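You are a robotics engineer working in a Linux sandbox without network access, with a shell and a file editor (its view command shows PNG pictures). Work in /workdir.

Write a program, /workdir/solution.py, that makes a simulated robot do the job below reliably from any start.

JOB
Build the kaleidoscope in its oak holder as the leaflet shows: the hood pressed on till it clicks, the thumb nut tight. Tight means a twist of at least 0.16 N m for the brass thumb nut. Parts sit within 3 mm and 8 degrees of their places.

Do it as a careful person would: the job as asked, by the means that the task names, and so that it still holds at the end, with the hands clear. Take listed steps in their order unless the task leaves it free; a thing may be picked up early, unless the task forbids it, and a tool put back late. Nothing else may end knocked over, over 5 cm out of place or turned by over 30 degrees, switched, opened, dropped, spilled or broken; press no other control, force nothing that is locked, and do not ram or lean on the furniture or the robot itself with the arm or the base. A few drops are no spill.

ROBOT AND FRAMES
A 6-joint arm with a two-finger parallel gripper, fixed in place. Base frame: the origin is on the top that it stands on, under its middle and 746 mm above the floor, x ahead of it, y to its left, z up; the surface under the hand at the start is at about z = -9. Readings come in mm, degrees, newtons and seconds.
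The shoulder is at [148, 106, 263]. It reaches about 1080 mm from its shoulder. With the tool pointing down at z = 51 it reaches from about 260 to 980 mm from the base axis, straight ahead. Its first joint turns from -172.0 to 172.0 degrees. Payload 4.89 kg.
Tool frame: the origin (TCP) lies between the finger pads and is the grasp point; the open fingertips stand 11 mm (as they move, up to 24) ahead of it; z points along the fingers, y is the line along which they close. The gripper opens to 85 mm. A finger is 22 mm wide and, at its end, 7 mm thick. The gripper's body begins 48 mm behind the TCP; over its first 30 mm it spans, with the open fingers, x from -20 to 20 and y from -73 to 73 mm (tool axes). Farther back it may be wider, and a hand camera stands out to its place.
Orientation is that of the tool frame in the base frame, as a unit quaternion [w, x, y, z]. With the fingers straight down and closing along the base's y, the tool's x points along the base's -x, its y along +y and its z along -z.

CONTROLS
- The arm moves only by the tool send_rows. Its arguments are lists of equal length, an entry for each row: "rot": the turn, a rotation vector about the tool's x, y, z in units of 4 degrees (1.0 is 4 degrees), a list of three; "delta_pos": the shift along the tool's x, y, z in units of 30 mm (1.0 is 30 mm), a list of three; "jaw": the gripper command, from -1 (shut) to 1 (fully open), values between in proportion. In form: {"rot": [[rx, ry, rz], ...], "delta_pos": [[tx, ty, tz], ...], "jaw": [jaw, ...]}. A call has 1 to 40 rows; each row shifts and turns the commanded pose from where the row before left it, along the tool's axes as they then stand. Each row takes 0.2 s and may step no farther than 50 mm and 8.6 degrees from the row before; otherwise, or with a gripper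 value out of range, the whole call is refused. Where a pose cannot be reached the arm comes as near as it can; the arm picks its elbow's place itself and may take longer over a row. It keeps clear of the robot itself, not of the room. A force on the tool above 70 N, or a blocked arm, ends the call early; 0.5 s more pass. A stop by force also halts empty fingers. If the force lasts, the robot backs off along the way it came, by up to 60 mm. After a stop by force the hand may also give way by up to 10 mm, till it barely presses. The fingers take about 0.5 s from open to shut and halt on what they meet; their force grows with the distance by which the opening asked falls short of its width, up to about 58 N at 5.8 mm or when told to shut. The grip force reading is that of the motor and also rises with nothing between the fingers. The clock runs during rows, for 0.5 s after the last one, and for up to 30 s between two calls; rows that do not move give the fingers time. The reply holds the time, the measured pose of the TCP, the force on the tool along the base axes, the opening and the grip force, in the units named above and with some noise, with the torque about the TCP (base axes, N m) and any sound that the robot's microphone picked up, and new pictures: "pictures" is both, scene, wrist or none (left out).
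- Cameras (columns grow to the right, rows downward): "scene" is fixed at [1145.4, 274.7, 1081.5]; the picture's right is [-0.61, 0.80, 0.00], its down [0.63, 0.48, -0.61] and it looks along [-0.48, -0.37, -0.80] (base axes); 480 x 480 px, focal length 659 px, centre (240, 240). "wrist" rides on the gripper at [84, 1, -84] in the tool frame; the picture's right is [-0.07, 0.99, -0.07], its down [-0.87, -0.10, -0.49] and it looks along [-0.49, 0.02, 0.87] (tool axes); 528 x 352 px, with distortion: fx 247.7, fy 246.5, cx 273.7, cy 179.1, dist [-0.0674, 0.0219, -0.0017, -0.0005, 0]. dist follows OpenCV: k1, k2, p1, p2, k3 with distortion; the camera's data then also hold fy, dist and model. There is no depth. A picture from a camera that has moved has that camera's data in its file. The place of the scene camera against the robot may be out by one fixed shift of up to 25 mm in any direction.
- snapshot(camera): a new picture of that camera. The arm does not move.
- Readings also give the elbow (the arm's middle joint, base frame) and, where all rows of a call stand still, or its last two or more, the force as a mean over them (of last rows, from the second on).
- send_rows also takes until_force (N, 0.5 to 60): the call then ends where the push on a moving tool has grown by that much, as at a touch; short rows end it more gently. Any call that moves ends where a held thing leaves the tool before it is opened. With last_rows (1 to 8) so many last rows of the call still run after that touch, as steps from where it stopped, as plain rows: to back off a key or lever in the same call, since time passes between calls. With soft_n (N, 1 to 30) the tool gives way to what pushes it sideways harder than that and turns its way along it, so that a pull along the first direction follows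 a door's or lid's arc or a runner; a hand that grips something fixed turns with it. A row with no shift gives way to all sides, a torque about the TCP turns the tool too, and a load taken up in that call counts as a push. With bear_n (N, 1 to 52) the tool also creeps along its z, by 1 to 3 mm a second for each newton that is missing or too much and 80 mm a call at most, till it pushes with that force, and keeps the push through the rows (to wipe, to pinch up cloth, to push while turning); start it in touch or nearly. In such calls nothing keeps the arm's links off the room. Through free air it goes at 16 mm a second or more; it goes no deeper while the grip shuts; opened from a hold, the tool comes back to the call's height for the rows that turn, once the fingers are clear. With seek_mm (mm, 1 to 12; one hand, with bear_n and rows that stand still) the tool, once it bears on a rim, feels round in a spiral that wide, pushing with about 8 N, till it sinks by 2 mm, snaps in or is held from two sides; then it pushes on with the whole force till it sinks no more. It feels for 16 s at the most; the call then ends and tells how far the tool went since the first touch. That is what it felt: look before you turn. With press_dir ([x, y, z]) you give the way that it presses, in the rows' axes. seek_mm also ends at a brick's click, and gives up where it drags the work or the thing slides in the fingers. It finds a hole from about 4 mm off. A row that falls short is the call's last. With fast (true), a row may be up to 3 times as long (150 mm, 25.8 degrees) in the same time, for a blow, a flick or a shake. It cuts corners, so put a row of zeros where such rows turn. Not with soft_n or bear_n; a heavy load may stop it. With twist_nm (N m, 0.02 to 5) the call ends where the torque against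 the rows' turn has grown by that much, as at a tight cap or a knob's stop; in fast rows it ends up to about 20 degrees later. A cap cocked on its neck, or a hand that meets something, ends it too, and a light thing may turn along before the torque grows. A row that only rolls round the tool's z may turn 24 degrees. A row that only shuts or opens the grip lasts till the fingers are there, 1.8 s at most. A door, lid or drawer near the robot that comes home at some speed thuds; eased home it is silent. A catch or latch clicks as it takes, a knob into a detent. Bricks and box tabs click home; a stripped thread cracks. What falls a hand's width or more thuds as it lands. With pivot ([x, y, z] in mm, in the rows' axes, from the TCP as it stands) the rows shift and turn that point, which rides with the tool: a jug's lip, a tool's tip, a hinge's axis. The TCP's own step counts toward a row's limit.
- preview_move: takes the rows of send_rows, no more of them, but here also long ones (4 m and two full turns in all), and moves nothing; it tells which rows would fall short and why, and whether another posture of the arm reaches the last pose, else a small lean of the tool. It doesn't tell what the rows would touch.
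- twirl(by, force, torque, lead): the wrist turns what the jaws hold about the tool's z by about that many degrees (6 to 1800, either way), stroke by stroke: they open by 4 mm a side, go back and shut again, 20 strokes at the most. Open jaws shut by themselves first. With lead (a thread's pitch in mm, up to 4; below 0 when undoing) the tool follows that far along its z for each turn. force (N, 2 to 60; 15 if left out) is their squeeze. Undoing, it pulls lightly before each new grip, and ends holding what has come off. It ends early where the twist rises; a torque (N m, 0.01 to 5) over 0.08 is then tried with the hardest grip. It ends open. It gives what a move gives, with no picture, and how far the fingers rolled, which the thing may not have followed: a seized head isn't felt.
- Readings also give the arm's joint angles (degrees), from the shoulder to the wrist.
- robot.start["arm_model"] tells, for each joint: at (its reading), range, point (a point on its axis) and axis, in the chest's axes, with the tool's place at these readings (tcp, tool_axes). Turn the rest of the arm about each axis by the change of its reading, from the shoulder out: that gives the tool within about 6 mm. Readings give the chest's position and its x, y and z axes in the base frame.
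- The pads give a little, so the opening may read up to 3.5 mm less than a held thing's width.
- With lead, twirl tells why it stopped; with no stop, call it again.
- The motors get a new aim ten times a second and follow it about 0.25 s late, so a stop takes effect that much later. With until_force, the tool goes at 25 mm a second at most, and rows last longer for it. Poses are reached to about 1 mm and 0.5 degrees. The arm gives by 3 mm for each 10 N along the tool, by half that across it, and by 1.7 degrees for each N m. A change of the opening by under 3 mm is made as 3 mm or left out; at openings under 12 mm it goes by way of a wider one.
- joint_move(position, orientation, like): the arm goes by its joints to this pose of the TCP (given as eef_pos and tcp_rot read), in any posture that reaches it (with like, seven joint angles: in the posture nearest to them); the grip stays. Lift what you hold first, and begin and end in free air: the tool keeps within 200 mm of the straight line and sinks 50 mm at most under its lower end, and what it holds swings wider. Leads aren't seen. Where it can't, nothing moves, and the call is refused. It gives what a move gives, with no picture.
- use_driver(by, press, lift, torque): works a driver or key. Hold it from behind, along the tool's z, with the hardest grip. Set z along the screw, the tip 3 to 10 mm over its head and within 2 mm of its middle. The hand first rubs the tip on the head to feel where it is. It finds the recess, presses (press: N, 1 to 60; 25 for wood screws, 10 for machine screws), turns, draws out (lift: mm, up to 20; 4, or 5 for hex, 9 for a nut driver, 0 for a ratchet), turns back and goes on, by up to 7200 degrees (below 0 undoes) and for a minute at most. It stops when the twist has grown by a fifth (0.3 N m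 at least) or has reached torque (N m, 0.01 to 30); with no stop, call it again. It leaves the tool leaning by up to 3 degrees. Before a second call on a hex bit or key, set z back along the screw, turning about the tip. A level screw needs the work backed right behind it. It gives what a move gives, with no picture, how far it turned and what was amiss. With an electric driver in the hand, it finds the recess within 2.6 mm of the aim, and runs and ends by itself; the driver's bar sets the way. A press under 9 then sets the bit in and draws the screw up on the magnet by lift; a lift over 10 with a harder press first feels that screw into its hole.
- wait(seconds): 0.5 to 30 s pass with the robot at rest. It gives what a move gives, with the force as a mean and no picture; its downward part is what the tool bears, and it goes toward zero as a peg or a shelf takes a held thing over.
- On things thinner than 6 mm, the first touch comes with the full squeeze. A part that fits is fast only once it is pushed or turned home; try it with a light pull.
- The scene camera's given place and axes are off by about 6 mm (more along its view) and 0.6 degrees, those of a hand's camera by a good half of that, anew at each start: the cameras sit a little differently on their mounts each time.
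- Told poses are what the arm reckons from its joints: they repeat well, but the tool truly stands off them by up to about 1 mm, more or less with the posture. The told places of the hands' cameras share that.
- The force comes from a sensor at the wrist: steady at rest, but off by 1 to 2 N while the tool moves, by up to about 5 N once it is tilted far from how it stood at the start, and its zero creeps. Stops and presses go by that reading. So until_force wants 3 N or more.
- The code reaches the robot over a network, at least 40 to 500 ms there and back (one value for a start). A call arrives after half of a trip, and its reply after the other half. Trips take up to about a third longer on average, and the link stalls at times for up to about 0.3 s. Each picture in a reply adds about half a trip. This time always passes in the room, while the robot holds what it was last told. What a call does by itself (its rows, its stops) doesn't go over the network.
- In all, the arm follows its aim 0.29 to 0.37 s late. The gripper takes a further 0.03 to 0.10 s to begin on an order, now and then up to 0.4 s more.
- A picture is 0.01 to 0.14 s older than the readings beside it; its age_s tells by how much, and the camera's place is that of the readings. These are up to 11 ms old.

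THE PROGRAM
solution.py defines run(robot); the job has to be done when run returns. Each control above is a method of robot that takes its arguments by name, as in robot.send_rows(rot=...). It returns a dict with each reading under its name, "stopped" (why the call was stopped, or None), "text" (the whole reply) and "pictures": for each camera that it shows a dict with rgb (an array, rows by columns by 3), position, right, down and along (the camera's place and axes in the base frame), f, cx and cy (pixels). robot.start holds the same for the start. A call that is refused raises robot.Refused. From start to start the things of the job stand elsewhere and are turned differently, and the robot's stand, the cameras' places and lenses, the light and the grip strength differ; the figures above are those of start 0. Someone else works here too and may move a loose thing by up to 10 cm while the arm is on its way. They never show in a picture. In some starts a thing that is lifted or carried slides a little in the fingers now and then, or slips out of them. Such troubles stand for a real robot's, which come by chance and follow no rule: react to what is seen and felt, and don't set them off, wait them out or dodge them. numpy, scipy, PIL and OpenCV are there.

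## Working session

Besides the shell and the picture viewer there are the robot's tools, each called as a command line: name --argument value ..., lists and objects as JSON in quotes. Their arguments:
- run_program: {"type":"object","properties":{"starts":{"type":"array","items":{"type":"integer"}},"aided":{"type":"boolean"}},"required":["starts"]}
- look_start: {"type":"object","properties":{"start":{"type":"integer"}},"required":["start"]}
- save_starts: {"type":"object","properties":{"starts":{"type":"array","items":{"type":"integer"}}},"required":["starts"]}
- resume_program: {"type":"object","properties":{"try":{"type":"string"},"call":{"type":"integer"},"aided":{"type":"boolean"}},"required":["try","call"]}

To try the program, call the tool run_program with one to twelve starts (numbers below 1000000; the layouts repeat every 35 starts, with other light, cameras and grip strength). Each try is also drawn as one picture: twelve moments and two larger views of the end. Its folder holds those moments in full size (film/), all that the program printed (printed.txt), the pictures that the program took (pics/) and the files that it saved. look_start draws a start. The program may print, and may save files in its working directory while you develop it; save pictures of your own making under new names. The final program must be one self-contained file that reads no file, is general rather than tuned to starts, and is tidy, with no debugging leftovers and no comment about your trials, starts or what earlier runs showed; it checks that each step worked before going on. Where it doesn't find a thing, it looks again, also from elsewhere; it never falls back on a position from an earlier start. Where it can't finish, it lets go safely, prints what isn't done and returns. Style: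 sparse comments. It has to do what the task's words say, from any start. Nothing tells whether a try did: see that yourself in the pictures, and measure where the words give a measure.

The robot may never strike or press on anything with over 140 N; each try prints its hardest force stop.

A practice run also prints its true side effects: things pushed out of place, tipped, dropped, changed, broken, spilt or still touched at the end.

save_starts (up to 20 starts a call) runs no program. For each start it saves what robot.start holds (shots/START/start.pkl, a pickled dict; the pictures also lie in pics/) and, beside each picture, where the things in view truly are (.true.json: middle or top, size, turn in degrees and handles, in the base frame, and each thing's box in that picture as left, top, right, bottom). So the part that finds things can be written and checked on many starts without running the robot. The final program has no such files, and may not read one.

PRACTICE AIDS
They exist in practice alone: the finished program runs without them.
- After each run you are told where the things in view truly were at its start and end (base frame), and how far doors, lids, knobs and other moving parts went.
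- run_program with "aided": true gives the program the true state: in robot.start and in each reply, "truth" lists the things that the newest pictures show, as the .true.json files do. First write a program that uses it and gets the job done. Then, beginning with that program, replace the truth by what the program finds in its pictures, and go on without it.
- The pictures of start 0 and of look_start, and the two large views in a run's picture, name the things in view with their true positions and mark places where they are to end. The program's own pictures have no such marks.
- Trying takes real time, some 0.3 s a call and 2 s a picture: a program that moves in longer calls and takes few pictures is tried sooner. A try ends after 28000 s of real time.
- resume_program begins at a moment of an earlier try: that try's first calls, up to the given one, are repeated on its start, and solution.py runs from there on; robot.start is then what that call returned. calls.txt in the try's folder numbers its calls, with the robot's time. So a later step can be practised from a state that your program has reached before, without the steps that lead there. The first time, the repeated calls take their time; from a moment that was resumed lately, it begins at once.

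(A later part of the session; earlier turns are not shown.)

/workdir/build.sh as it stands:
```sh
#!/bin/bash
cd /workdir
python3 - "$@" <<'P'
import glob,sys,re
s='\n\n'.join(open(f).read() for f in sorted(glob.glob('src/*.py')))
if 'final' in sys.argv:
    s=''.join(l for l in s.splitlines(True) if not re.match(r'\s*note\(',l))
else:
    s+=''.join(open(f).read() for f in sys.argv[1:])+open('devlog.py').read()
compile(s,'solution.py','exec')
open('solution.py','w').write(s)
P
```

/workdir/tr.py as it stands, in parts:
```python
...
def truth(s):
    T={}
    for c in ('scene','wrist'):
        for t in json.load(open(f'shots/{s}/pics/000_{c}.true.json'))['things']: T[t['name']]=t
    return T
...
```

```bash
cd /workdir && sed -i '/cv2.imwrite/d' src/70_job.py && rm -rf src_v4 && cp -r src src_v4 && ./build.sh final && awk 'length>120' solution.py; wc solution.py; grep -v '^\s*note(' src/00_head.py src/25_kit.py src/45_room.py src/60_bench.py -h
```

```text
 1923 10558 91295 solution.py
"""Builds the kaleidoscope: prism, hood, sleeve, wheel, spacer, wheel, thumb nut."""
import itertools
from contextlib import suppress
from dataclasses import dataclass, replace
from functools import cached_property

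import cv2
import numpy as np
from scipy import ndimage
from scipy.optimize import least_squares
from scipy.sparse import coo_matrix
from scipy.sparse.csgraph import connected_components
from scipy.spatial import cKDTree
from scipy.spatial.transform import Rotation

UP = np.array([0.0, 0.0, 1.0])
PIXEL = 0.5


def unit(v):
    return v / (np.linalg.norm(v, axis=-1, keepdims=True) + 1e-15)


def level(degrees):
    a = np.radians(degrees)
    return np.stack([np.cos(a), np.sin(a), np.zeros_like(a)], -1)


def bearing(v):
    return np.degrees(np.arctan2(v[1], v[0]))


def wrap(angle, period=360.0):
    return (angle + period / 2) % period - period / 2


def turn(degrees):
    return cv2.Rodrigues(np.radians(np.asarray(degrees, float)))[0]


def ramp(x, zero, one):
    return np.clip((x - zero) / (one - zero), 0, 1)


def apart(a, b):
    return np.linalg.norm(a[..., :2] - b[..., :2], axis=-1)
# ---------------------------------------------------------------- the kit's proportions
# Each model has its origin in the middle of its top face. Width and height are measured on the barrel.

RIM_HEIGHT, AXLE_X, AXLE_TOP, AXLE_FOOT, WHEEL_RADIUS = 144.2, 30.4, 71.0, -16.0, 50.0
BARREL = [Block(triangle(15.6), -90, -22, side=BLUE),
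          Block(triangle(15.6), -22, 0, top=BLUE),
          Block(triangle(13.1), 0, 0, top=ANY),
          Block(triangle(18.6, 2.5), -19, -12),
          Block(rectangle(17, 38, 7.5), -20, AXLE_FOOT, top=BRASS),
          Block(circle(2.72, AXLE_X), AXLE_FOOT, AXLE_TOP - 1.5, top=ANY, side=ANY)]
AXLE_END = [Block(circle(2.72), -11, -1.5, top=ANY, side=ANY)]
HOLDER = [Block(rectangle(-56, 41, 48), -RIM_HEIGHT, -134), Block(rectangle(-12, 12, 70), -RIM_HEIGHT, -135),
          Block(triangle(24, 8), -134, -90)]


def bore(height):
    return [Block(circle(3.03), 0, 0, top=DARK), Block(circle(3.03), -height, -height, bottom=DARK)]


def plain(outline, height, cue, hollow=False):
    return Block(outline, -height, 0, cue, cue, cue, creases=True, hollow=hollow)


def wheel(cue):
    return [Block(circle(9.87), -12.7, 0, BRASS, creases=True), Block(circle(47.1, step=5.0), -12.7, -12.7, cue),
            Block(circle(WHEEL_RADIUS), -16.5, -12.8)]


@dataclass(eq=False)
class Part:
    name: str
    blocks: list  # the first is the one to grip
    tint: str
    patch: np.ndarray  # points that show the tint when it stands
    flank: np.ndarray = None  # and when it lies on its side
    bite: float = 0.0  # how far down from the top the pads reach
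    seat: float = 0.0  # height of its top over the barrel's rim when it is in place
    short: float = 3.0  # how far short of that it may be when it is first put on
    steady: float = 0.0  # the lean from which it still drops onto its foot
    reversible: bool = False
    angular: bool = False

    @property
    def height(self):
        return -min(b.z0 for b in self.blocks)

    @property
    def is_wheel(self):
        return self.flank is None

    @property
    def tilts(self):
        return [0] if self.is_wheel else [0, 90] if self.reversible else [0, 90, 180]

    def marks(self, body):
        return body.world(self.flank if body.lying and not self.is_wheel else self.patch)


PRISM = Part("mirror prism",
             [Block(triangle(11.55), -140.1, 0), Block(triangle(9.22), 0, 0, top=DARK),
              Block(triangle(11.78), -36.9, -21.7, DARK, DARK, DARK, solid=False),
              Block(triangle(11.78), -120.7, -105.8, DARK, DARK, DARK, solid=False)],
             "black", flat(0, circle(6)), flat(-29.3, triangle(9, 6)),
             bite=13.0, seat=10.2, short=6.0, reversible=True, angular=True)
HOOD = Part("hood",
            [plain(triangle(19.08, 4.9), 21.6, BRASS, hollow=True), Block(triangle(16.9, 3), -21.6, -21.6, bottom=ANY),
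             Block(triangle(10.9, 2), 0, 0, top=PALE), Block(triangle(10.9, 2), -3, -3, bottom=PALE)],
            "brass", flat(0, triangle(15, 4), triangle(15, 18)), flat(-11, triangle(15, 4)),
            bite=14.0, seat=13.8, short=6.3, steady=36, angular=True)
SLEEVE = Part("sleeve", [plain(circle(7.65), 31.7, SHADED_BRASS), *bore(31.7)],
              "brass", flat(0, circle(5.4)), np.vstack([flat(z, circle(4)) for z in (-4, -28)]),
              bite=9.0, seat=16.0, short=11.0, steady=10, reversible=True)
BLUE_WHEEL = Part("blue wheel", wheel(BLUE), "cool", flat(-12.7, circle(20), circle(40)), bite=10.5, seat=32.5)
SPACER = Part("spacer", [plain(circle(8.74), 9.1, DARK), *bore(9.1)],
              "black", flat(0, circle(6)), flat(-4.5, circle(6)), bite=7.2, seat=41.7, steady=36, reversible=True)
RED_WHEEL = Part("red wheel", wheel(BRASS), "warm", flat(-12.7, circle(20), circle(40)), bite=10.5, seat=58.2)
NUT = Part("thumb nut", [plain(circle(13.45), 10.1, BRASS), *bore(14.5),
                         Block(circle(6.8), -14.5, -10.1, side=ANY, bottom=ANY, creases=True)],
           "brass", flat(0, circle(6), circle(11)), flat(-5, circle(10)), bite=9.5, seat=73.4, short=9.8, steady=10)
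ORDER = PRISM, HOOD, SLEEVE, BLUE_WHEEL, SPACER, RED_WHEEL, NUT
# ---------------------------------------------------------------- keeping clear of things

STAND = [Block(rectangle(-150, 150, 170) + [0, -50], 0, 100), Block(circle(78, 60), 100, 330),
         Block(circle(28) + [-80, -180], 100, 800)]


def thinned(points, cell):
    return np.unique(np.round(points / cell), axis=0) * cell


def surface(body, step=4.0):
    points = []
    for block in body.blocks:
        rim = np.vstack([np.linspace(a, b, int(np.linalg.norm(b - a) / step) + 1, endpoint=False)
                         for a, b in zip(block.outline, np.roll(block.outline, -1, 0))])
        points += [flat(z, rim) for z in np.arange(block.z1, block.z0, -step)]
        points += [flat(block.z1, rim + share * (rim.mean(0) - rim)) for share in (0.2, 0.4, 0.6, 0.8)]
    return body.world(np.vstack(points))


class Room:
    """Points on everything that stands about, and ways for the arm between them."""

    def __init__(self, linkage):
        self.linkage, self.table = linkage, 0.0
        self.home = None  # a place in the middle of the arm's reach
        self.things = {}
        self.put("stand", surface(Body(STAND, np.ones(3), np.zeros(3), np.eye(3)), 12))

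    def put(self, key, points):
        self.things[key] = np.reshape(points, (-1, 3))
        self.tree = cKDTree(np.vstack(list(self.things.values())))

    def put_relief(self, key, tops, known):
        """Adds columns under the tops that belong to no known body; tall things may be wider below."""
        for body in known:
            if len(tops):
                own = surface(body)
                tops = tops[(cKDTree(own[:, :2]).query(tops[:, :2])[0] > 14) | (tops[:, 2] > own[:, 2].max() + 25)]
        tops = thinned(tops[cKDTree(tops).query_ball_point(tops, 12, return_length=True) >= 25], 6.0)
        tall = tops[tops[:, 2] > self.table + 125]
        tops = thinned(np.vstack([tops] + [tall + 12 * level(a) - 15 * UP for a in range(0, 360, 60)]), 6.0)
        columns = np.vstack([tops - drop * UP for drop in range(0, 160, 12)])
        self.put(key, thinned(columns[columns[:, 2] > self.table + 6], 6.0))

    def clearance(self, poses, hand):
        """The least share of the wanted room that the arm has at these poses; under zero it collides."""
        places, axes = map(np.array, zip(*[(pose.place, pose.axes) for pose in poses]))
        ease, links = self.linkage.balls(places, axes)
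        if ease < -1:
            return ease
        hands = np.tile(hand, (len(places), 1))
        hands[:, :3] = (places[:, None] + hand[:, :3] @ axes.transpose(0, 2, 1)).reshape(-1, 3)
        balls = np.vstack([links, hands])
        distance = self.tree.query(balls[:, :3], distance_upper_bound=82)[0]
        gap = np.minimum(distance, balls[:, 2] - self.table + 2) - balls[:, 3]
        return min(np.min(gap / np.where(gap > 0, balls[:, 4], 15)), ease, 1.0)

    def way_up(self, pose, hand, height):
        """The clearest of some ways from the pose up to the height, and its clearance."""
        if pose.place[2] > height - 3:
            return self.clearance([pose], hand), [pose]
        enough = 0.85 * self.clearance([pose], hand)
        choice = -np.inf, [pose]
        dodges = [(rise, length * level(angle)) for length in (30, 70, 130, 200) for rise in (50, 0)
                  for angle in range(0, 360, 30)]
        for rise, aside in [(0, 0)] + dodges:
            risen = pose.at_height(min(pose.place[2] + rise, height))
            way = [pose, risen, risen.shifted(aside), risen.shifted(aside).at_height(height)]
            choice = max(choice, (self.clearance(along(way, 12), hand), way), key=lambda option: option[0])
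            if choice[0] >= enough:
                break
        return choice

    def route(self, start, goal, hand, height):
        """Poses up from the start and across, then poses down to the goal."""
        options = []
        for extra in (0, 40, 80, 120):
            (a, up), (b, down) = (self.way_up(pose, hand, height + extra) for pose in (start, goal))
            for share in (0, 0.25, 0.6, 1):
                over = [p.shifted(share * (self.home - p.place) * [1, 1, 0]) for p in (up[-1], down[-1])]
                over = [p.at_height(max(up[-1].place[2], down[-1].place[2])) for p in over if share] + down[-1:]
                across = self.clearance(along([up[-1], *over], 15), hand)
                options.append((min(b, across, max(a, 0.01)), up[1:] + over, down[-2::-1]))
                if across >= min(a, b, 0.8) - 0.05 and options[-1][0] > 0:
                    return options[-1][1:]
        clearance, there, down = max(options, key=lambda option: option[0])
        if clearance < -0.1:
            raise Trouble("there is no clear way")
        return there, down
# ---------------------------------------------------------------- moving about and looking round

LOOKOUT = 340.0


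class Bench:
    """What is known of the workplace."""

    def __init__(self, robot):
        self.robot, self.arm = robot, Arm(robot)
        self.linkage = Linkage(robot.start)
        self.room = Room(self.linkage)
        self.cruise = 290.0
        self.barrel = self.holder = None
        self.loose, self.first_seen, self.last_seen = {}, {}, {}
        self.built, self.first_views, self.overview, self.decoys, self.on_table = [], [], [], [], []

    @property
    def tip(self):
        return self.barrel.world([AXLE_X, 0, AXLE_TOP])

    def seated(self, part):
        """The part's model at its place in the kaleidoscope."""
        top = self.barrel.world([0 if part.angular else AXLE_X, 0, part.seat])
        return replace(self.barrel, blocks=part.blocks, place=top)

    @property
    def fixed(self):
        return [self.barrel, self.holder, *map(self.seated, self.built)]

    @property
    def bodies(self):
        return [*self.fixed, *self.loose.values()]

    def hand(self):
        balls = hand_balls(self.arm.opening)
        if self.arm.load is None:
            return balls
        points = thinned(surface(self.arm.load), 8.0)
        return np.vstack([balls, np.column_stack([points, np.tile([0, 6], (len(points), 1))])])

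    def round_the_barrel(self, way):
        """Bends the last stretch, so that what is carried does not pass over the axle."""
        start, end = way[-2:]
        nearest = min(along([start, end], 10), key=lambda pose: apart(pose.place, self.tip))
        gap = apart(nearest.place, self.tip)
        bend = nearest.shifted((90 - gap) * level(bearing(nearest.place - self.tip)))
        needed = (gap + 8 < min(apart(start.place, self.tip), apart(end.place, self.tip), 80)
                  and apart(start.place, end.place) > 90)
        free = needed and self.room.clearance(along([start, bend, end], 15), self.hand()) > 0.5
        return way[1:-1] + [bend] * int(free) + [end]

    def travel(self, goal):
        arm, goal = self.arm, self.linkage.unwound(goal)
        hanging = 0 if arm.load is None else arm.place[2] - arm.held.foot - 24
        there, down = self.room.route(arm.pose, goal, self.hand(), self.cruise + max(hanging, 0))
        if arm.load is not None:
            there = self.round_the_barrel([arm.pose, *there])
        arm.go(*there, gently=self.room.clearance(along([arm.pose, *there], 20), self.hand()) < 0.4)
        if down:
            arm.go(*down, gently=True)

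    def view(self, target, heading, back, side=0.0, height=LOOKOUT):
        """A picture of the target, with the camera as near to the wanted side of it as the arm allows."""
        wanted = target - back * level(heading) + side * level(heading + 90)
        for share in np.linspace(0, 1, 25):
            eye = wanted + share * (self.room.home - target) + share ** 4 * (target - wanted)
            middle = self.linkage.swing(eye)
            facing = middle + np.clip(wrap(heading - middle), -150, 150)
            pitch = np.clip(bearing([height + 95 - target[2], (target - eye) @ level(facing)]) - 17, -35, 30)
            pose = Pose(eye, facing, pitch)
            pose = pose.shifted(-pose.axes @ self.arm.eye).at_height(height)
            if self.room.clearance([pose, pose.shifted(15 * UP)], self.hand()) > 0.8:
                break
        with suppress(Trouble):
            self.travel(pose)
        return self.arm.look()

    def circle_round(self, target, height, way=1):
        middle = self.linkage.swing(target)
        rise = height + 95 - target[2]
        return [self.view(target, middle + way * angle, rise * np.tan(np.radians(slant)), height=height)
                for angle, slant in zip(range(-135, 136, 45), (17, 30, 17, -5, 36, 8, 17))]

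    def ring(self, radius, count):
        middle = self.linkage.swing(self.barrel.place)
        centre = self.barrel.place * [1, 1, 0]
        return [self.view(centre + radius * level(heading), heading, radius * 0.45)
                for heading in middle + 180 - (np.arange(count) + 0.5) * 360 / count]

    def calibrate(self, views):
        calibrate(views, self.arm.mount)
        for view in views:
            mask_hand(view, *view.hand, 1.0)

    def go_home(self, toward):
        """Swings about the first joint toward the work, up and away from the stand's pole and the wall."""
        arm, shoulder = self.arm, self.linkage.shoulder
        start, reach = bearing(arm.place - shoulder), apart(arm.place, shoulder)
        swing = wrap(bearing(toward - shoulder) - start)
        way = [shoulder + (reach + share ** 2 * (560 - reach)) * level(start + share * swing)
               for share in (0.12, 0.5, 1)]
        home = self.room.home = way[-1]
        with suppress(Trouble):
            arm.go(*(replace(arm.pose, place=place).at_height(max(LOOKOUT, arm.place[2])) for place in way))
        for height in (440, 520, 380):
            if arm.wrist_flipped or apart(arm.place, home) > 100:
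                with suppress(Trouble):
                    arm.unfold(Pose(home, self.linkage.swing(home)).at_height(height))

    def find_barrel(self):
        views = []
        for _ in range(2):
            scene = View(self.robot.snapshot(camera="scene")["pictures"]["scene"], Mount())
            middle = scene.on_plane([scene.centre], 0)[0]
            for place in [*barrel_places([scene], middle, 500)[:2], middle]:
                self.go_home(place)
                above = self.circle_round(place + 150 * UP, self.cruise)
                views += above
                self.calibrate(views)
                for near in barrel_places(above, place, 250):
                    barrel = fit_barrel(above, near)
                    if barrel and barrel.match > 0.5:
                        self.set_barrel(barrel, above)
                        return views
        raise Trouble("the barrel was not found")

    def set_barrel(self, barrel, views):
        self.barrel = fit(barrel, views, [3, 3, 3, 0, 0, 3, 3, 4])
        self.holder = replace(self.barrel, blocks=HOLDER)
        self.cruise = max(self.tip[2], 185) + 42
        self.room.table = self.holder.foot
        self.map_barrel()

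    def map_barrel(self):
        self.room.put("barrel", np.vstack([surface(body) for body in self.fixed]))

    def survey(self):
        self.arm.grip(85)
        views = self.find_barrel()
        views += self.ring(240, 8)
        close = self.circle_round((self.barrel.place + self.tip) / 2, self.cruise)
        views += close
        self.calibrate(views)
        self.set_barrel(self.barrel, close)
        for part in ORDER:
            self.spot(part, views, self.barrel.place, 480)
        self.first_views = views
        self.first_seen = {part: body for part, body in self.loose.items() if body.match > 0.65}
        self.on_table = np.vstack([self.barrel.place + 200 * level(np.arange(0.0, 360, 60)),
                                   *(body.place for body in self.loose.values())]) * [1, 1, 0]
        if len(self.loose) > 2:
            self.room.table = np.median([body.foot for body in self.loose.values()])
        self.room.put_relief("all round", relief(views, self.barrel.place, 520, self.room.table), self.bodies)

    def forget(self, part):
        self.loose.pop(part, None)
        self.room.put(part, [])

    def remember(self, part, body):
        self.loose[part], self.last_seen[part] = body, body.middle
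        self.room.put(part, surface(body))

    def candidates(self, part, views, middle, half, tilts):
        """Sightings on the table, the holder or what is built; with no tilts given, caught anywhere in any attitude."""
        scale, fixed = self.barrel.scale, self.fixed
        floors = [(middle, half, self.room.table)]
        if self.built and apart(middle, self.tip) < half + 50:
            below = self.seated(self.built[-1])
            floors += [(below.place, 56, self.built[-1].marks(below)[:, 2].mean()),
                       (self.holder.place, 60, self.holder.world([0, 0, HOLDER[0].z1])[2])]
        if tilts is None:
            heights = np.arange(self.room.table, self.tip[2] + 20, 6)
            found = [body for body in tumbled(part, views, middle, min(half, 130), heights, scale, fixed)
                     if body.foot < self.room.table + 30 or apart(body.middle, self.barrel.place) < 90]
        else:
            found = [body for (near, reach, floor), tilt in itertools.product(floors, tilts)
                     for body in sightings(part, tilt, views, near, reach, scale, floor, fixed)]
        for body in found:
            if tint_share(views, part.tint, part.marks(body)) > 0.25 and body.foot > self.room.table - 4:
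                shown, whole = (sum(len(visible_edges(body, v, others)[0]) for v in views) for others in (fixed, ()))
                yield body.doubted(max(0.75 - shown / (whole + 1), 0) * (0.7 if tilts else 1.2))

    def doubt(self, part, body):
        """Sightings count for less on other things, where they led to nothing, and where all is as it was at first."""
        crowded = any(apart(body.middle, b.middle) < apart(b.corners, b.middle).max() for b in self.bodies)
        in_vain = sum(apart(body.middle, decoy.middle) < 12 and abs(body.middle[2] - decoy.middle[2]) < 3
                      for other, decoy in self.decoys if other is part)
        as_at_first = 0.0
        if part in self.first_seen and apart(body.middle, self.first_seen[part].middle) > 25 and body.match > 0.4:
            at_first = fit(body, self.first_views, [1, 1, 1, 0, 0, 0, 0, 0], (2, 2))
            as_at_first = ramp(at_first.match / body.match, 0.45, 0.7)
        return 0.1 * crowded + 0.2 * in_vain + 0.22 * as_at_first

    def spot(self, part, views, middle, half):
        self.forget(part)
        found = []
        for tilts, enough, doubt in (([0], 1, 0), (part.tilts[1:], 0.75, 0), (None, 0.68, 0.1)):
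            if not found or best(found).match < enough:
                found += [b.doubted(doubt + self.doubt(part, b))
                          for b in self.candidates(part, views, middle, half, tilts)]
        body = best(found)
        if body is None or body.match < (0.4 if apart(body.middle, middle) < 5 else 0.48):
            return None
        self.remember(part, body)
        return body

    def refine(self, body, near, far=()):
        """The best fit to near views: resting as it is, else raised or leaning on something."""
        options = [fit(body, near, [3, 3, 0.3, 0, 0, 3, 0, 0], others=self.bodies)]
        for lean, doubt in ((0, 0.08), (7, 0.14)):
            free = fit(body, [*near, *far], [4, 4, 6, lean, lean, 3, 0, 0], (8, 6, 4, 2.5, 2), self.fixed)
            if free.foot > self.room.table - 2.5:
                options.append(fit(free, near, [2, 2, 0.5, 0, 0, 2, 0, 0], (3, 2), self.fixed).doubted(doubt))
        return best(options)

    def look_closer(self, part):
        """Looks at where the part was last seen, and maps what stands round it."""
        for again in range(4):
            near = self.last_seen[part] * [1, 1, 0]
            middle = self.linkage.swing(near)
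            overhung = BLUE_WHEEL in self.built and self.last_seen[part][2] < self.room.table + 60
            outward = overhung * np.clip(195 - 1.5 * apart(near, self.tip), 0, 130)
            aim = near + 50 * UP + outward * level(bearing(near - self.tip))
            self.overview = [self.view(aim, middle + angle, 15, side)
                             for angle, side in zip((-60, -60, 0, 0, 60, 60), (75, -75, -75, 75, 75, -75))]
            body = self.spot(part, self.overview, near, 260 if again < 3 else 34)
            if body is None:
                return None
            if apart(body.middle, near) < 50:
                self.room.put_relief("near by", relief(self.overview, near, 260, self.room.table), self.bodies)
                return body
        return None

    def map_afresh(self, part, body):
        """Views from far apart clear away what only seemed to stand round the part, or has moved."""
        near, middle = body.middle, self.linkage.swing(body.middle)
        views = self.overview[::2]
        views += [self.view(near + 50 * UP, middle - side / 3, abs(side), side / 2, self.cruise + 30)
                  for side in (-200, -120, 0, 120, 200)]
        neighbours = [other for other, seen in self.loose.items() if apart(seen.middle, near) < 130]
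        self.remember(part, body)
        for other in neighbours:
            self.spot(other, views, near, 200)
        old = self.room.things["all round"]
        self.room.put("all round", old[apart(old, near) > 130])
        self.room.put_relief("near by", relief(views, near, 260, self.room.table), self.bodies)
        self.forget(part)

    def find(self, part):
        self.arm.grip(85)
        body = self.look_closer(part) if part in self.last_seen else None
        views = []
        for radius, count in ((200, 8), (430, 12)):
            if body is None:
                views += self.ring(radius, count) + self.circle_round(self.barrel.place, LOOKOUT)
                if self.spot(part, views, self.barrel.place, radius + 250):
                    body = self.look_closer(part)
        if body is None:
            raise Missing(f"the {part.name} was not found")
        return body
```

```bash
cd /workdir && grep -l -i leaflet *.py | head; ls runs | sed 's/_start/ /' | awk '{a[$1]=a[$1]" "$2} END{for(k in a) print k":"a[k]}' | sort | tail -32; df -h /workdir | tail -1; ls runs/047_start258 | head -20; ls runs/047_start258/pics | head -5
```

```text
leaf.py
023: 85
024: 85
025: 82
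026: 84
027: 82
028: 105 106 107 108 118 124 125 126 128 131
029: 105 106 107 108 11 110 126 15
030: 105 107 108 110 126
031: 106
032: 105
033: 126
034: 110
035: 150 151 152 154 155 156 157 158 162 164 165 168
036: 161 162 169 171 172 173 174 180 188 200
038: 107
039: 107
040: 107
041: 107
042: 1001 161
043: 174
044: 1083 1386 214 216 217 218 219 237 240 244
045: 240
046: 245 246 247 248 249 250 251 252 253 254 255 256
047: 257 258 259 260 261 262 263 264 265 266 267 268
048: 257
049: 257
050: 257
051: 257
052: 107 249 254 263
053: 107 249 254
054: 107 251 254
055: 107 251 254 260
/dev/vda        252G   22G   60G  27% /
calls.txt
film
film.png
log.pkl
pics
printed.txt
solution.py
trace.txt
000_scene.json
000_scene.png
000_wrist.json
000_wrist.png
002_scene.json
```

```bash
cd /workdir && cat leaf.py; cat tr.py | head -30
```

```text
import json,glob,numpy as np,cv2
L={245:(481,-615,123,177),247:(593,-529,132,-178),248:(708,-464,133,-167),249:(646,-585,135,-174),250:(499,-613,141,177),251:(923,-100,153,-140),252:(555,-569,139,-175),253:(643,-609,144,179),254:(652,-635,120,174),255:(526,-522,120,172),256:(541,-545,110,175),246:(600,-620,140,174)}
out=[]
for s,(x,y,z,a) in L.items():
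    m=np.array([x,y,z],float); r=np.array([np.cos(np.radians(a)),np.sin(np.radians(a)),0]); n=np.array([r[1],-r[0],0]); 
    t=np.radians(25); u=np.cos(t)*np.array([0,0,1])-np.sin(t)*n
    C=np.array([m-200*r+150*u,m+200*r+150*u,m+200*r-150*u,m-200*r-150*u]); best=None
    for f in glob.glob(f'runs/046_start{s}/pics/*.json'):
        c=json.load(open(f)); d=C-c['position']; zz=d@c['along']
        if zz.min()<50: continue
        p=np.c_[d@c['right'],d@c['down']]/zz[:,None]*c['f']+[c['cx'],c['cy']]
        W,H=(528,260) if 'wrist' in f else (480,480)
        q=np.clip(p,0,[W,H]); A=cv2.contourArea(np.float32(q)); A0=cv2.contourArea(np.float32(p))
        sc=A*(A/A0)**4
        if best is None or sc>best[0]: best=(sc,f,p)
    im=cv2.imread(best[1][:-4]+'png'); M=cv2.getPerspectiveTransform(np.float32(best[2]),np.float32([[0,0],[400,0],[400,300],[0,300]]))
    w=cv2.warpPerspective(im,M,(400,300),flags=cv2.INTER_CUBIC); cv2.putText(w,str(s),(5,20),0,.7,(0,0,255),2); out.append(w)
cv2.imwrite('tmp/leaflets046.png',np.vstack([np.hstack(out[i:i+4]) for i in (0,4,8)]))
import json,pickle,numpy as np
def truth(s):
    T={}
    for c in ('scene','wrist'):
        for t in json.load(open(f'shots/{s}/pics/000_{c}.true.json'))['things']: T[t['name']]=t
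    return T
if __name__=='__main__':
  names=['kaleidoscope barrel','mirror prism','brass end hood','long brass sleeve','black spacer','brass thumb nut','blue glass wheel','red glass wheel']
  for s in range(40):
    T=truth(s)
    print(s,' | '.join(('%d,%d '%tuple(T[n]['centre'][:2])+'x'.join('%d'%v for v in T[n]['size'][(0 if i<3 else 1):])+(' y%d'%T[n]['yaw'] if i<1 else '')+('T' if T[n]['tilt'] else '')) if n in T else '-' for i,n in enumerate(names)), T[names[1]]['foot_top_z'][0])
```

```bash
cd /workdir && grep -m3 -h 'barrel' runs/035_start150/trace.txt runs/047_start258/trace.txt | cut -c1-200; python3 - <<'P'
from tr import truth
import numpy as np
for s in range(12,35):
    T=truth(s); l=T.get('kaleidoscope leaflet'); b=T.get('kaleidoscope barrel')
    print(s, l and (l['centre'],l['yaw']), b and (b['centre'],b['yaw']))
P
```

```text
# barrel (array([ 577.28, -276.38,  121.27]), array([0.9 , 0.9 , 0.84]), 0.7790280183676006)
# barrel (array([ 722.72, -355.58,  147.22]), array([0.98, 0.98, 1.04]), 0.7760944224026578)
12 ([522.0, -539.0, 119.0], 178.0) ([533.0, -262.0, 108.0], 178.0)
13 None ([723.0, -358.0, 112.0], 174.0)
14 ([588.0, -572.0, 124.0], -173.0) ([571.0, -240.0, 112.0], -173.0)
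15 ([65.0, -884.0, 122.0], 141.0) ([300.0, -654.0, 105.0], 141.0)
16 ([541.0, -640.0, 113.0], 174.0) ([573.0, -342.0, 98.0], 174.0)
17 None ([672.0, -308.0, 94.0], 177.0)
18 None ([610.0, -233.0, 102.0], -176.0)
19 None None
20 None ([253.0, -653.0, 113.0], 137.0)
21 ([-8.0, -826.0, 118.0], 130.0) ([229.0, -678.0, 95.0], 132.0)
22 ([17.0, -821.0, 125.0], 140.0) ([249.0, -678.0, 112.0], 135.0)
23 None None
24 None ([544.0, -304.0, 112.0], 180.0)
25 None None
26 None None
27 None ([304.0, -246.0, 97.0], -179.0)
28 ([589.0, -424.0, 143.0], -87.0) None
29 None ([649.0, -350.0, 118.0], 176.0)
30 None ([722.0, -319.0, 121.0], 179.0)
31 ([482.0, -593.0, 138.0], -180.0) None
32 ([413.0, -588.0, 115.0], 171.0) ([528.0, -308.0, 96.0], 175.0)
33 None ([148.0, 548.0, 108.0], 44.0)
34 None ([740.0, 266.0, 101.0], -140.0)
```

```bash
cd /workdir && cat > leaf2.py <<'P'
import glob,numpy as np,cv2,re
ref=cv2.imread('tmp/leaflets046.png'); refs=[ref[r*300:(r+1)*300,c*400:(c+1)*400] for r in range(3) for c in range(4)]
S=cv2.SIFT_create(contrastThreshold=0.02); R=[S.detectAndCompute(r,None) for r in refs[:4]]; bf=cv2.BFMatcher()
runs={}
for d in sorted(glob.glob('runs/0*_start*')):
    k,s=map(int,re.findall(r'\d+',d))
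    if k in (12,16,28,35,36,44,47) and s%35>=12: runs[s%35]=d
print(sorted(runs))
out=[]
for l,d in sorted(runs.items()):
    best=(0,None,None)
    for f in sorted(glob.glob(d+'/pics/*wrist.png'))[:60]:
        im=cv2.imread(f); im=cv2.resize(im,None,fx=2,fy=2,interpolation=cv2.INTER_CUBIC); k,de=S.detectAndCompute(im,None)
        if de is None or len(k)<10: continue
        for rk,rd in R:
            m=[a for a,b in bf.knnMatch(rd,de,k=2) if a.distance<.8*b.distance]
            if len(m)<12: continue
            H,i=cv2.findHomography(np.float32([k[a.trainIdx].pt for a in m]),np.float32([rk[a.queryIdx].pt for a in m]),cv2.RANSAC,3)
            if H is None: continue
            n=len({a.trainIdx for a,j in zip(m,i[:,0]) if j})
            if n>best[0]: best=(n,im,H)
    w=cv2.warpPerspective(best[1],best[2],(400,300)) if best[0] else np.zeros((300,400,3),np.uint8)
    w=cv2.resize(w,(320,240),interpolation=cv2.INTER_AREA); cv2.putText(w,f'{l}:{best[0]}',(5,20),0,.7,(0,0,255),2); out.append(w)
while len(out)%5: out.append(0*out[0])
cv2.imwrite('tmp/leaflets_rest.png',np.vstack([np.hstack(out[i:i+5]) for i in range(0,len(out),5)]))
P
timeout 560 python3 leaf2.py
```

```text
[12, 13, 14, 15, 16, 17, 18, 19, 20, 21, 22, 23, 24, 25, 26, 27, 28, 29, 30, 31, 32, 33, 34]
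```

View /workdir/tmp/leaflets_rest.png

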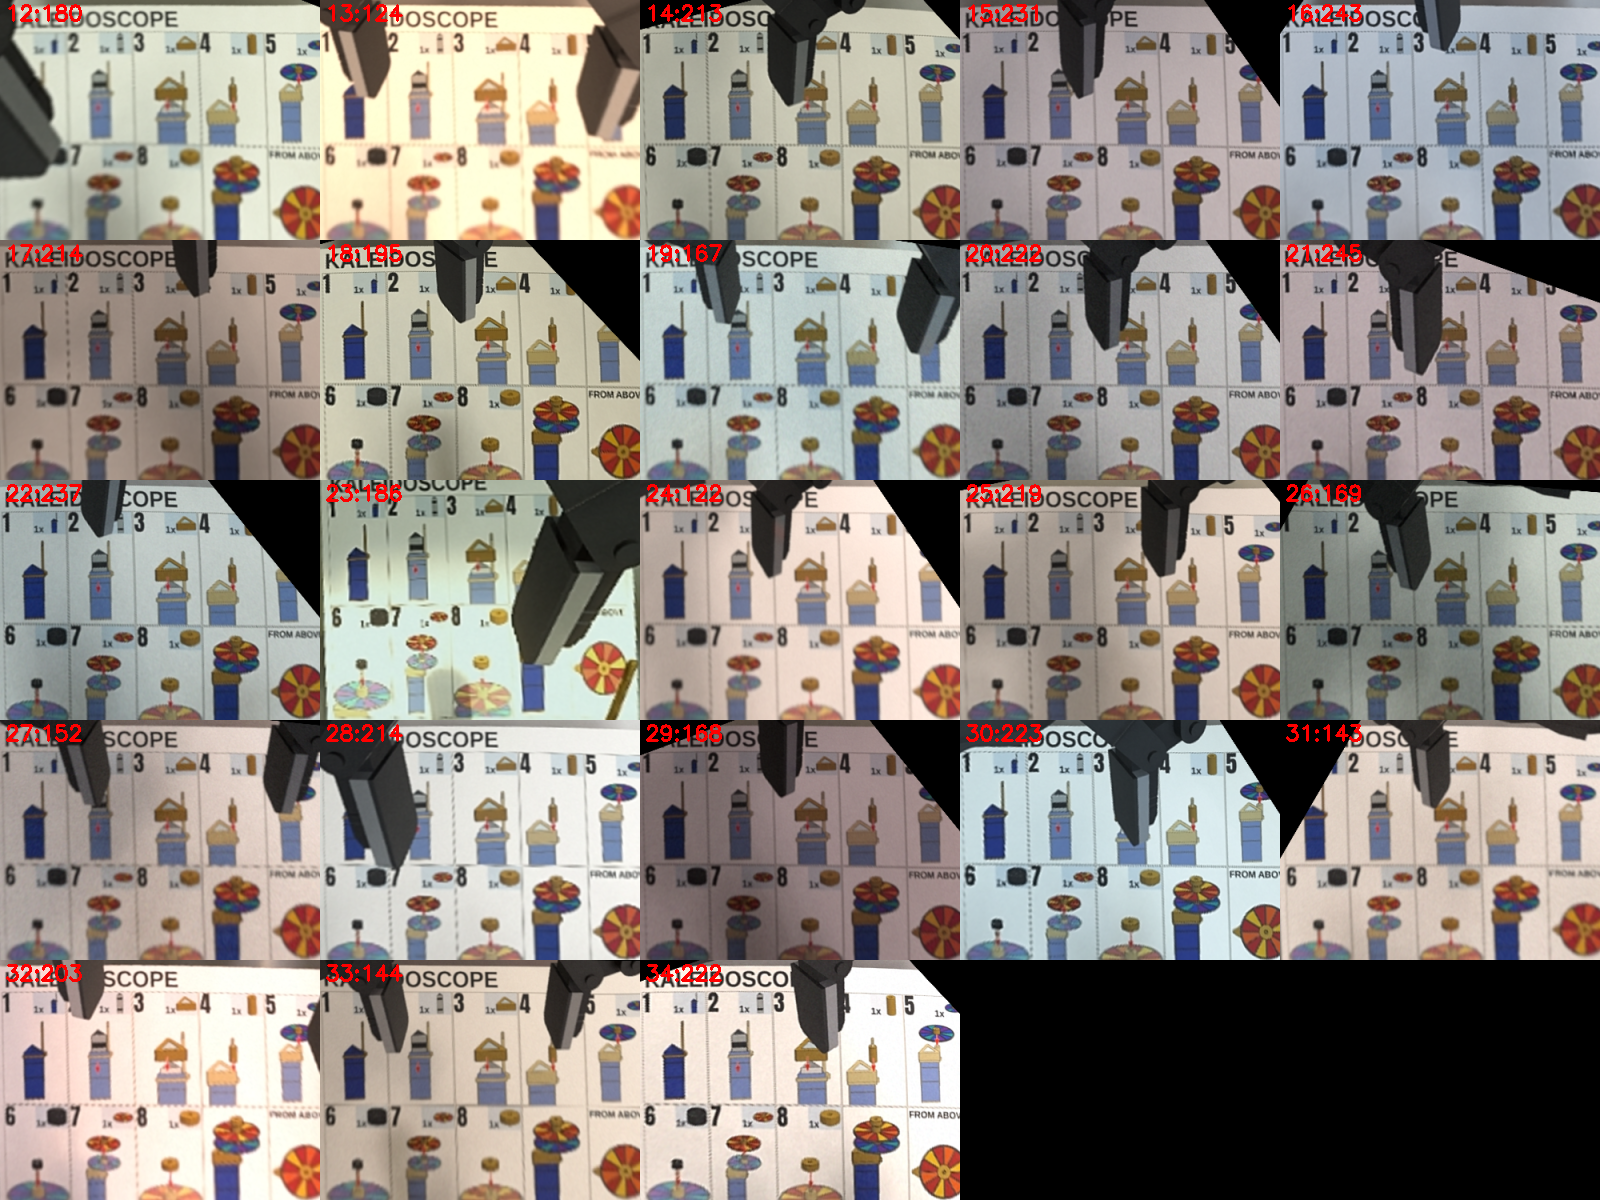

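```bash
cd /workdir && ./build.sh final && cp solution.py final_056.py && grep -nE 'note\(|imwrite|open\(|pickle|truth' solution.py; python3 -m pyflakes solution.py 2>&1 | head; grep -n '#' solution.py | cut -c1-150
```

```text
python3.13: No module named pyflakes
49:# ---------------------------------------------------------------- cameras
51:# Middle and half width of the hue, and the least saturation.
210:# ---------------------------------------------------------------- outline models and their fit
212:# Colour change expected when crossing an edge from the inside out; ANY takes every change.
415:# ---------------------------------------------------------------- the kit's proportions
416:# Each model has its origin in the middle of its top face. Width and height are measured on the barrel.
446:    blocks: list  # the first is the one to grip
448:    patch: np.ndarray  # points that show the tint when it stands
449:    flank: np.ndarray = None  # and when it lies on its side
450:    bite: float = 0.0  # how far down from the top the pads reach
451:    seat: float = 0.0  # height of its top over the barrel's rim when it is in place
452:    short: float = 3.0  # how far short of that it may be when it is first put on
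453:    steady: float = 0.0  # the lean from which it still drops onto its foot
497:# ---------------------------------------------------------------- the hand's shape
541:# ---------------------------------------------------------------- the arm
629:        self.load = None  # the held part's model in the tool frame
738:# ---------------------------------------------------------------- keeping clear of things
763:        self.home = None  # a place in the middle of the arm's reach
830:# ---------------------------------------------------------------- searching the pictures
970:# ---------------------------------------------------------------- moving about and looking round
1233:# ---------------------------------------------------------------- ways to hold a part
1243:    swing: float = None  # change of pitch with which the part is set down again; None if it can be fitted as it is
1245:    spare: float = 20.0  # how much wider than the part the fingers come down
1394:# ---------------------------------------------------------------- picking up and setting down
1456:            # Off centre, so that the knuckles will pass the axle.
1718:# ---------------------------------------------------------------- building
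```

run_program --starts '[269,270,271,272,273,274,275,276,277,278]'

```text
start 269: the program ran to its end; ended at 1479 s after 616 calls; force stops 0; side effects: none; picture: runs/056_start269/film.png
truly, at the start (base frame, mm): mirror prism middle [923.0, -345.0, 69.0], turned -38.0 degrees; long brass sleeve middle [812.0, -176.0, 13.0], turned -35.0 degrees; blue glass wheel middle [396.0, -166.0, 5.0], turned -177.0 degrees; black spacer middle [730.0, -382.0, 1.0], turned -136.0 degrees; red glass wheel middle [496.0, -417.0, 5.0], turned -82.0 degrees; brass end hood middle [823.0, -365.0, 8.0], turned -8.0 degrees; brass thumb nut middle [755.0, -248.0, 4.0], turned 63.0 degrees
truly, at the end (base frame, mm): blue glass wheel middle [545.0, -332.0, 170.0], turned 142.0 degrees; red glass wheel middle [545.0, -332.0, 196.0], turned -111.0 degrees; brass end hood middle [538.0, -305.0, 148.0], turned -60.0 degrees; brass thumb nut middle [545.0, -332.0, 213.0], turned -138.0 degrees; kaleidoscope barrel middle [544.0, -304.0, 112.0], turned -180.0 degrees; kaleidoscope leaflet middle [505.0, -612.0, 132.0], turned 180.0 degrees
The kaleidoscope is built.

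start 270: the program ran to its end; ended at 1317 s after 594 calls; force stops 0; side effects: none; picture: runs/056_start270/film.png
truly, at the start (base frame, mm): mirror prism middle [795.0, -461.0, 67.0], turned 97.0 degrees; long brass sleeve middle [708.0, -329.0, 14.0], turned 23.0 degrees; blue glass wheel middle [495.0, -399.0, 7.0], turned -89.0 degrees; black spacer middle [446.0, -261.0, 3.0], turned -146.0 degrees; red glass wheel middle [376.0, -381.0, 7.0], turned 83.0 degrees; brass end hood middle [547.0, -98.0, 9.0], turned 117.0 degrees; brass thumb nut middle [524.0, -224.0, 6.0], turned -64.0 degrees; kaleidoscope barrel middle [537.0, -303.0, 109.0], turned -177.0 degrees; grinder coolant bottle middle [352.0, -117.0, 73.0], turned -54.0 degrees
truly, at the end (base frame, mm): blue glass wheel middle [539.0, -338.0, 163.0], turned 166.0 degrees; red glass wheel middle [539.0, -339.0, 188.0], turned 57.0 degrees; brass end hood middle [544.0, -309.0, 143.0], turned 63.0 degrees; brass thumb nut middle [539.0, -339.0, 204.0], turned -159.0 degrees; kaleidoscope barrel middle [537.0, -307.0, 109.0], turned -177.0 degrees; kaleidoscope leaflet middle [594.0, -625.0, 137.0], turned -177.0 degrees; purple glass petal middle [253.0, -352.0, 10.0], turned -167.0 degrees; grinder coolant bottle middle [352.0, -117.0, 73.0], turned -54.0 degrees; pink glass lozenge middle [231.0, -466.0, 9.0], turned 141.0 degrees
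With the sleeve: stopped in row 5: the held thing left the tool; the commanded pose is now the measured one.
The kaleidoscope is built.

start 271: the program ran to its end; ended at 1324 s after 589 calls; force stops 0; side effects: none; picture: runs/056_start271/film.png
truly, at the start (base frame, mm): mirror prism middle [884.0, -473.0, 72.0], turned 43.0 degrees; long brass sleeve middle [833.0, -123.0, 16.0], turned -75.0 degrees; blue glass wheel middle [654.0, -145.0, 8.0], turned -23.0 degrees; black spacer middle [836.0, -337.0, 5.0], turned 54.0 degrees; red glass wheel middle [462.0, -398.0, 8.0], turned -153.0 degrees; brass end hood middle [690.0, -255.0, 11.0], turned 175.0 degrees; brass thumb nut middle [775.0, -439.0, 7.0], turned 68.0 degrees; kaleidoscope barrel middle [641.0, -378.0, 116.0], turned 173.0 degrees; water cup middle [418.0, -125.0, 56.0], turned -108.0 degrees; orange glass petal middle [365.0, -238.0, 10.0], turned 137.0 degrees
truly, at the end (base frame, mm): blue glass wheel middle [638.0, -406.0, 174.0], turned -88.0 degrees; red glass wheel middle [638.0, -406.0, 201.0], turned 166.0 degrees; brass end hood middle [642.0, -368.0, 152.0], turned 174.0 degrees; brass thumb nut middle [638.0, -407.0, 218.0], turned -138.0 degrees; kaleidoscope barrel middle [641.0, -378.0, 116.0], turned 174.0 degrees; kaleidoscope leaflet middle [604.0, -703.0, 134.0], turned 173.0 degrees; pink glass lozenge middle [300.0, -505.0, 10.0], turned -157.0 degrees
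With the hood: the hood is not there.
While letting go of the spacer: stopped in row 9: the held thing left the tool; the commanded pose is now the measured one.
The kaleidoscope is built.

start 272: the program ran to its end; ended at 1533 s after 706 calls; force stops 0; side effects: none; picture: runs/056_start272/film.png
truly, at the start (base frame, mm): mirror prism middle [564.0, -213.0, 59.0], turned -21.0 degrees; long brass sleeve middle [257.0, -180.0, 11.0], turned -55.0 degrees; blue glass wheel middle [104.0, -291.0, 4.0], turned 74.0 degrees; black spacer middle [400.0, -290.0, 0.0], turned 111.0 degrees; red glass wheel middle [245.0, -351.0, 4.0], turned -59.0 degrees; brass end hood middle [294.0, -55.0, 6.0], turned 52.0 degrees; brass thumb nut middle [494.0, -415.0, 3.0], turned -11.0 degrees; kaleidoscope barrel middle [304.0, -246.0, 97.0], turned -179.0 degrees; kaleidoscope leaflet middle [325.0, -544.0, 132.0], turned -179.0 degrees
truly, at the end (base frame, mm): blue glass wheel middle [305.0, -278.0, 146.0], turned -22.0 degrees; red glass wheel middle [305.0, -279.0, 169.0], turned -143.0 degrees; brass end hood middle [298.0, -252.0, 128.0], turned -59.0 degrees; brass thumb nut middle [305.0, -280.0, 184.0], turned -81.0 degrees; kaleidoscope barrel middle [304.0, -249.0, 97.0], turned -179.0 degrees; kaleidoscope leaflet middle [325.0, -544.0, 132.0], turned -179.0 degrees; purple glass petal middle [7.0, -290.0, 6.0], turned 166.0 degrees; pink glass lozenge middle [3.0, -374.0, 6.0], turned 155.0 degrees; orange glass petal middle [18.0, -219.0, 6.0], turned -117.0 degrees
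With the blue wheel: stopped in row 3: the held thing left the tool; the commanded pose is now the measured one.
The kaleidoscope is built.

start 273: the program ran to its end; ended at 1159 s after 488 calls; force stops 0; side effects: none; picture: runs/056_start273/film.png
truly, at the start (base frame, mm): mirror prism middle [281.0, -664.0, 68.0], turned 13.0 degrees; long brass sleeve middle [404.0, -438.0, 14.0], turned 45.0 degrees; blue glass wheel middle [395.0, -534.0, 6.0], turned -115.0 degrees; black spacer middle [181.0, -362.0, 2.0], turned -165.0 degrees; red glass wheel middle [159.0, -514.0, 6.0], turned 53.0 degrees; brass end hood middle [290.0, -312.0, 8.0], turned 66.0 degrees; brass thumb nut middle [339.0, -185.0, 5.0], turned 169.0 degrees; kaleidoscope barrel middle [281.0, -482.0, 112.0], turned -85.0 degrees; kaleidoscope leaflet middle [589.0, -424.0, 143.0], turned -87.0 degrees
truly, at the end (base frame, mm): blue glass wheel middle [317.0, -479.0, 167.0], turned -36.0 degrees; red glass wheel middle [318.0, -479.0, 193.0], turned 147.0 degrees; brass end hood middle [287.0, -475.0, 147.0], turned 155.0 degrees; brass thumb nut middle [318.0, -479.0, 210.0], turned -139.0 degrees; kaleidoscope barrel middle [285.0, -482.0, 112.0], turned -85.0 degrees; kaleidoscope leaflet middle [589.0, -424.0, 143.0], turned -87.0 degrees; purple glass petal middle [315.0, -790.0, 9.0], turned -81.0 degrees
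The kaleidoscope is built.

start 274: the program ran to its end; ended at 1000 s after 477 calls; force stops 0; side effects: none; picture: runs/056_start274/film.png
truly, at the start (base frame, mm): mirror prism middle [686.0, -466.0, 72.0], turned 128.0 degrees; long brass sleeve middle [873.0, -423.0, 13.0], turned -117.0 degrees; blue glass wheel middle [489.0, -162.0, 5.0], turned 60.0 degrees; black spacer middle [553.0, -311.0, 1.0], turned 91.0 degrees; red glass wheel middle [433.0, -375.0, 5.0], turned -92.0 degrees; brass end hood middle [789.0, -241.0, 8.0], turned -14.0 degrees; brass thumb nut middle [626.0, -227.0, 4.0], turned -149.0 degrees; yellow glass petal middle [243.0, -428.0, 6.0], turned -175.0 degrees; rose window leaflet middle [-4.0, -602.0, 128.0], turned 176.0 degrees; pink glass lozenge middle [292.0, -489.0, 6.0], turned 158.0 degrees; pink glass lozenge middle [209.0, -345.0, 6.0], turned -151.0 degrees; purple glass petal middle [321.0, -345.0, 6.0], turned -173.0 degrees; rose frame middle [35.0, -328.0, 6.0], turned -176.0 degrees; teal glass lozenge middle [257.0, -211.0, 6.0], turned -163.0 degrees; orange glass petal middle [359.0, -265.0, 6.0], turned -122.0 degrees
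truly, at the end (base frame, mm): blue glass wheel middle [646.0, -381.0, 178.0], turned 12.0 degrees; red glass wheel middle [646.0, -381.0, 206.0], turned -141.0 degrees; brass end hood middle [642.0, -352.0, 155.0], turned -63.0 degrees; brass thumb nut middle [647.0, -381.0, 223.0], turned -55.0 degrees; kaleidoscope barrel middle [648.0, -351.0, 118.0], turned 177.0 degrees; kaleidoscope leaflet middle [628.0, -646.0, 128.0], turned 176.0 degrees
The kaleidoscope is built.

start 275: the program ran to its end; ended at 1242 s after 566 calls; force stops 0; side effects: none; picture: runs/056_start275/film.png
truly, at the start (base frame, mm): mirror prism middle [890.0, -246.0, 74.0], turned -43.0 degrees; long brass sleeve middle [598.0, -315.0, 15.0], turned 86.0 degrees; blue glass wheel middle [575.0, -450.0, 7.0], turned -46.0 degrees; black spacer middle [647.0, -242.0, 3.0], turned 153.0 degrees; red glass wheel middle [484.0, -228.0, 7.0], turned -27.0 degrees; brass end hood middle [919.0, -381.0, 10.0], turned -23.0 degrees; brass thumb nut middle [883.0, -157.0, 6.0], turned -163.0 degrees; pink glass lozenge middle [367.0, -457.0, 8.0], turned -134.0 degrees; kaleidoscope barrel middle [722.0, -319.0, 121.0], turned 179.0 degrees; purple glass petal middle [355.0, -290.0, 9.0], turned -177.0 degrees; yellow glass petal middle [277.0, -468.0, 9.0], turned -172.0 degrees; pink glass lozenge middle [274.0, -331.0, 8.0], turned -175.0 degrees; orange glass petal middle [389.0, -199.0, 9.0], turned 166.0 degrees
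truly, at the end (base frame, mm): blue glass wheel middle [721.0, -354.0, 181.0], turned -91.0 degrees; red glass wheel middle [722.0, -355.0, 209.0], turned -71.0 degrees; brass end hood middle [722.0, -313.0, 159.0], turned 179.0 degrees; brass thumb nut middle [722.0, -355.0, 227.0], turned 36.0 degrees; kaleidoscope barrel middle [722.0, -322.0, 121.0], turned 179.0 degrees; kaleidoscope leaflet middle [781.0, -653.0, 140.0], turned 179.0 degrees
With the hood: there is no room for the hand.
The kaleidoscope is built.

start 276: the program ran to its end; ended at 1321 s after 550 calls; force stops 0; side effects: none; picture: runs/056_start276/film.png
truly, at the start (base frame, mm): mirror prism middle [584.0, -349.0, 60.0], turned 39.0 degrees; long brass sleeve middle [713.0, -319.0, 8.0], turned -179.0 degrees; blue glass wheel middle [301.0, -334.0, 0.0], turned 73.0 degrees; black spacer middle [797.0, -480.0, -3.0], turned -29.0 degrees; red glass wheel middle [623.0, -143.0, 0.0], turned 33.0 degrees; brass end hood middle [714.0, -389.0, 3.0], turned 171.0 degrees; brass thumb nut middle [521.0, -204.0, -1.0], turned -176.0 degrees; kaleidoscope barrel middle [517.0, -291.0, 101.0], turned -180.0 degrees; kaleidoscope leaflet middle [482.0, -593.0, 138.0], turned -180.0 degrees; pink glass lozenge middle [223.0, -405.0, 3.0], turned 177.0 degrees
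truly, at the end (base frame, mm): blue glass wheel middle [517.0, -325.0, 154.0], turned 60.0 degrees; red glass wheel middle [517.0, -327.0, 179.0], turned -26.0 degrees; brass end hood middle [517.0, -286.0, 135.0], turned -180.0 degrees; brass thumb nut middle [517.0, -327.0, 195.0], turned -140.0 degrees; kaleidoscope barrel middle [517.0, -294.0, 102.0], turned -180.0 degrees; kaleidoscope leaflet middle [482.0, -593.0, 138.0], turned -180.0 degrees; pink glass lozenge middle [223.0, -405.0, 3.0], turned 177.0 degrees; water cup middle [433.0, -73.0, 49.0], turned 64.0 degrees; orange glass petal middle [232.0, -235.0, 3.0], turned 143.0 degrees
With the thumb nut: the thumb nut is not there.
The kaleidoscope is built.

start 277: the program ran to its end; ended at 1116 s after 507 calls; force stops 0; side effects: none; picture: runs/056_start277/film.png
truly, at the start (base frame, mm): mirror prism middle [753.0, -425.0, 59.0], turned 61.0 degrees; long brass sleeve middle [702.0, -278.0, 12.0], turned -46.0 degrees; blue glass wheel middle [371.0, -236.0, 5.0], turned 30.0 degrees; black spacer middle [731.0, -235.0, 2.0], turned -46.0 degrees; red glass wheel middle [381.0, -381.0, 5.0], turned 146.0 degrees; brass end hood middle [568.0, -445.0, 7.0], turned -15.0 degrees; brass thumb nut middle [683.0, -346.0, 4.0], turned 87.0 degrees; grinder coolant bottle middle [530.0, -167.0, 63.0], turned -109.0 degrees
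truly, at the end (base frame, mm): blue glass wheel middle [526.0, -339.0, 145.0], turned -28.0 degrees; red glass wheel middle [525.0, -340.0, 167.0], turned 107.0 degrees; brass end hood middle [522.0, -313.0, 127.0], turned -65.0 degrees; brass thumb nut middle [525.0, -340.0, 181.0], turned -86.0 degrees; kaleidoscope barrel middle [528.0, -311.0, 97.0], turned 175.0 degrees; kaleidoscope leaflet middle [413.0, -588.0, 115.0], turned 171.0 degrees; grinder coolant bottle middle [530.0, -167.0, 63.0], turned -109.0 degrees; copper patina bottle middle [692.0, -512.0, 63.0], turned -150.0 degrees; purple glass petal middle [293.0, -271.0, 7.0], turned -157.0 degrees; pink glass lozenge middle [237.0, -411.0, 7.0], turned 179.0 degrees; pink glass lozenge middle [208.0, -296.0, 7.0], turned 159.0 degrees
With the blue wheel: the blue wheel is not there.
The kaleidoscope is built.

start 278: the program ran to its end; ended at 1141 s after 557 calls; force stops 0; side effects: none; picture: runs/056_start278/film.png
truly, at the start (base frame, mm): mirror prism middle [-12.0, 594.0, 66.0], turned -42.0 degrees; long brass sleeve middle [288.0, 474.0, 13.0], turned -67.0 degrees; blue glass wheel middle [305.0, 717.0, 5.0], turned -34.0 degrees; black spacer middle [8.0, 506.0, 2.0], turned 178.0 degrees; red glass wheel middle [372.0, 520.0, 5.0], turned 92.0 degrees; brass end hood middle [154.0, 411.0, 8.0], turned -1.0 degrees; brass thumb nut middle [7.0, 358.0, 4.0], turned -3.0 degrees; kaleidoscope barrel middle [149.0, 548.0, 108.0], turned 44.0 degrees
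truly, at the end (base frame, mm): blue glass wheel middle [128.0, 569.0, 163.0], turned 42.0 degrees; red glass wheel middle [128.0, 569.0, 189.0], turned -173.0 degrees; brass end hood middle [156.0, 542.0, 142.0], turned 46.0 degrees; brass thumb nut middle [128.0, 569.0, 205.0], turned 145.0 degrees; kaleidoscope barrel middle [149.0, 549.0, 108.0], turned 45.0 degrees; kaleidoscope leaflet middle [-43.0, 769.0, 131.0], turned 43.0 degrees
With the sleeve: the sleeve is not there.
The kaleidoscope is built.
```

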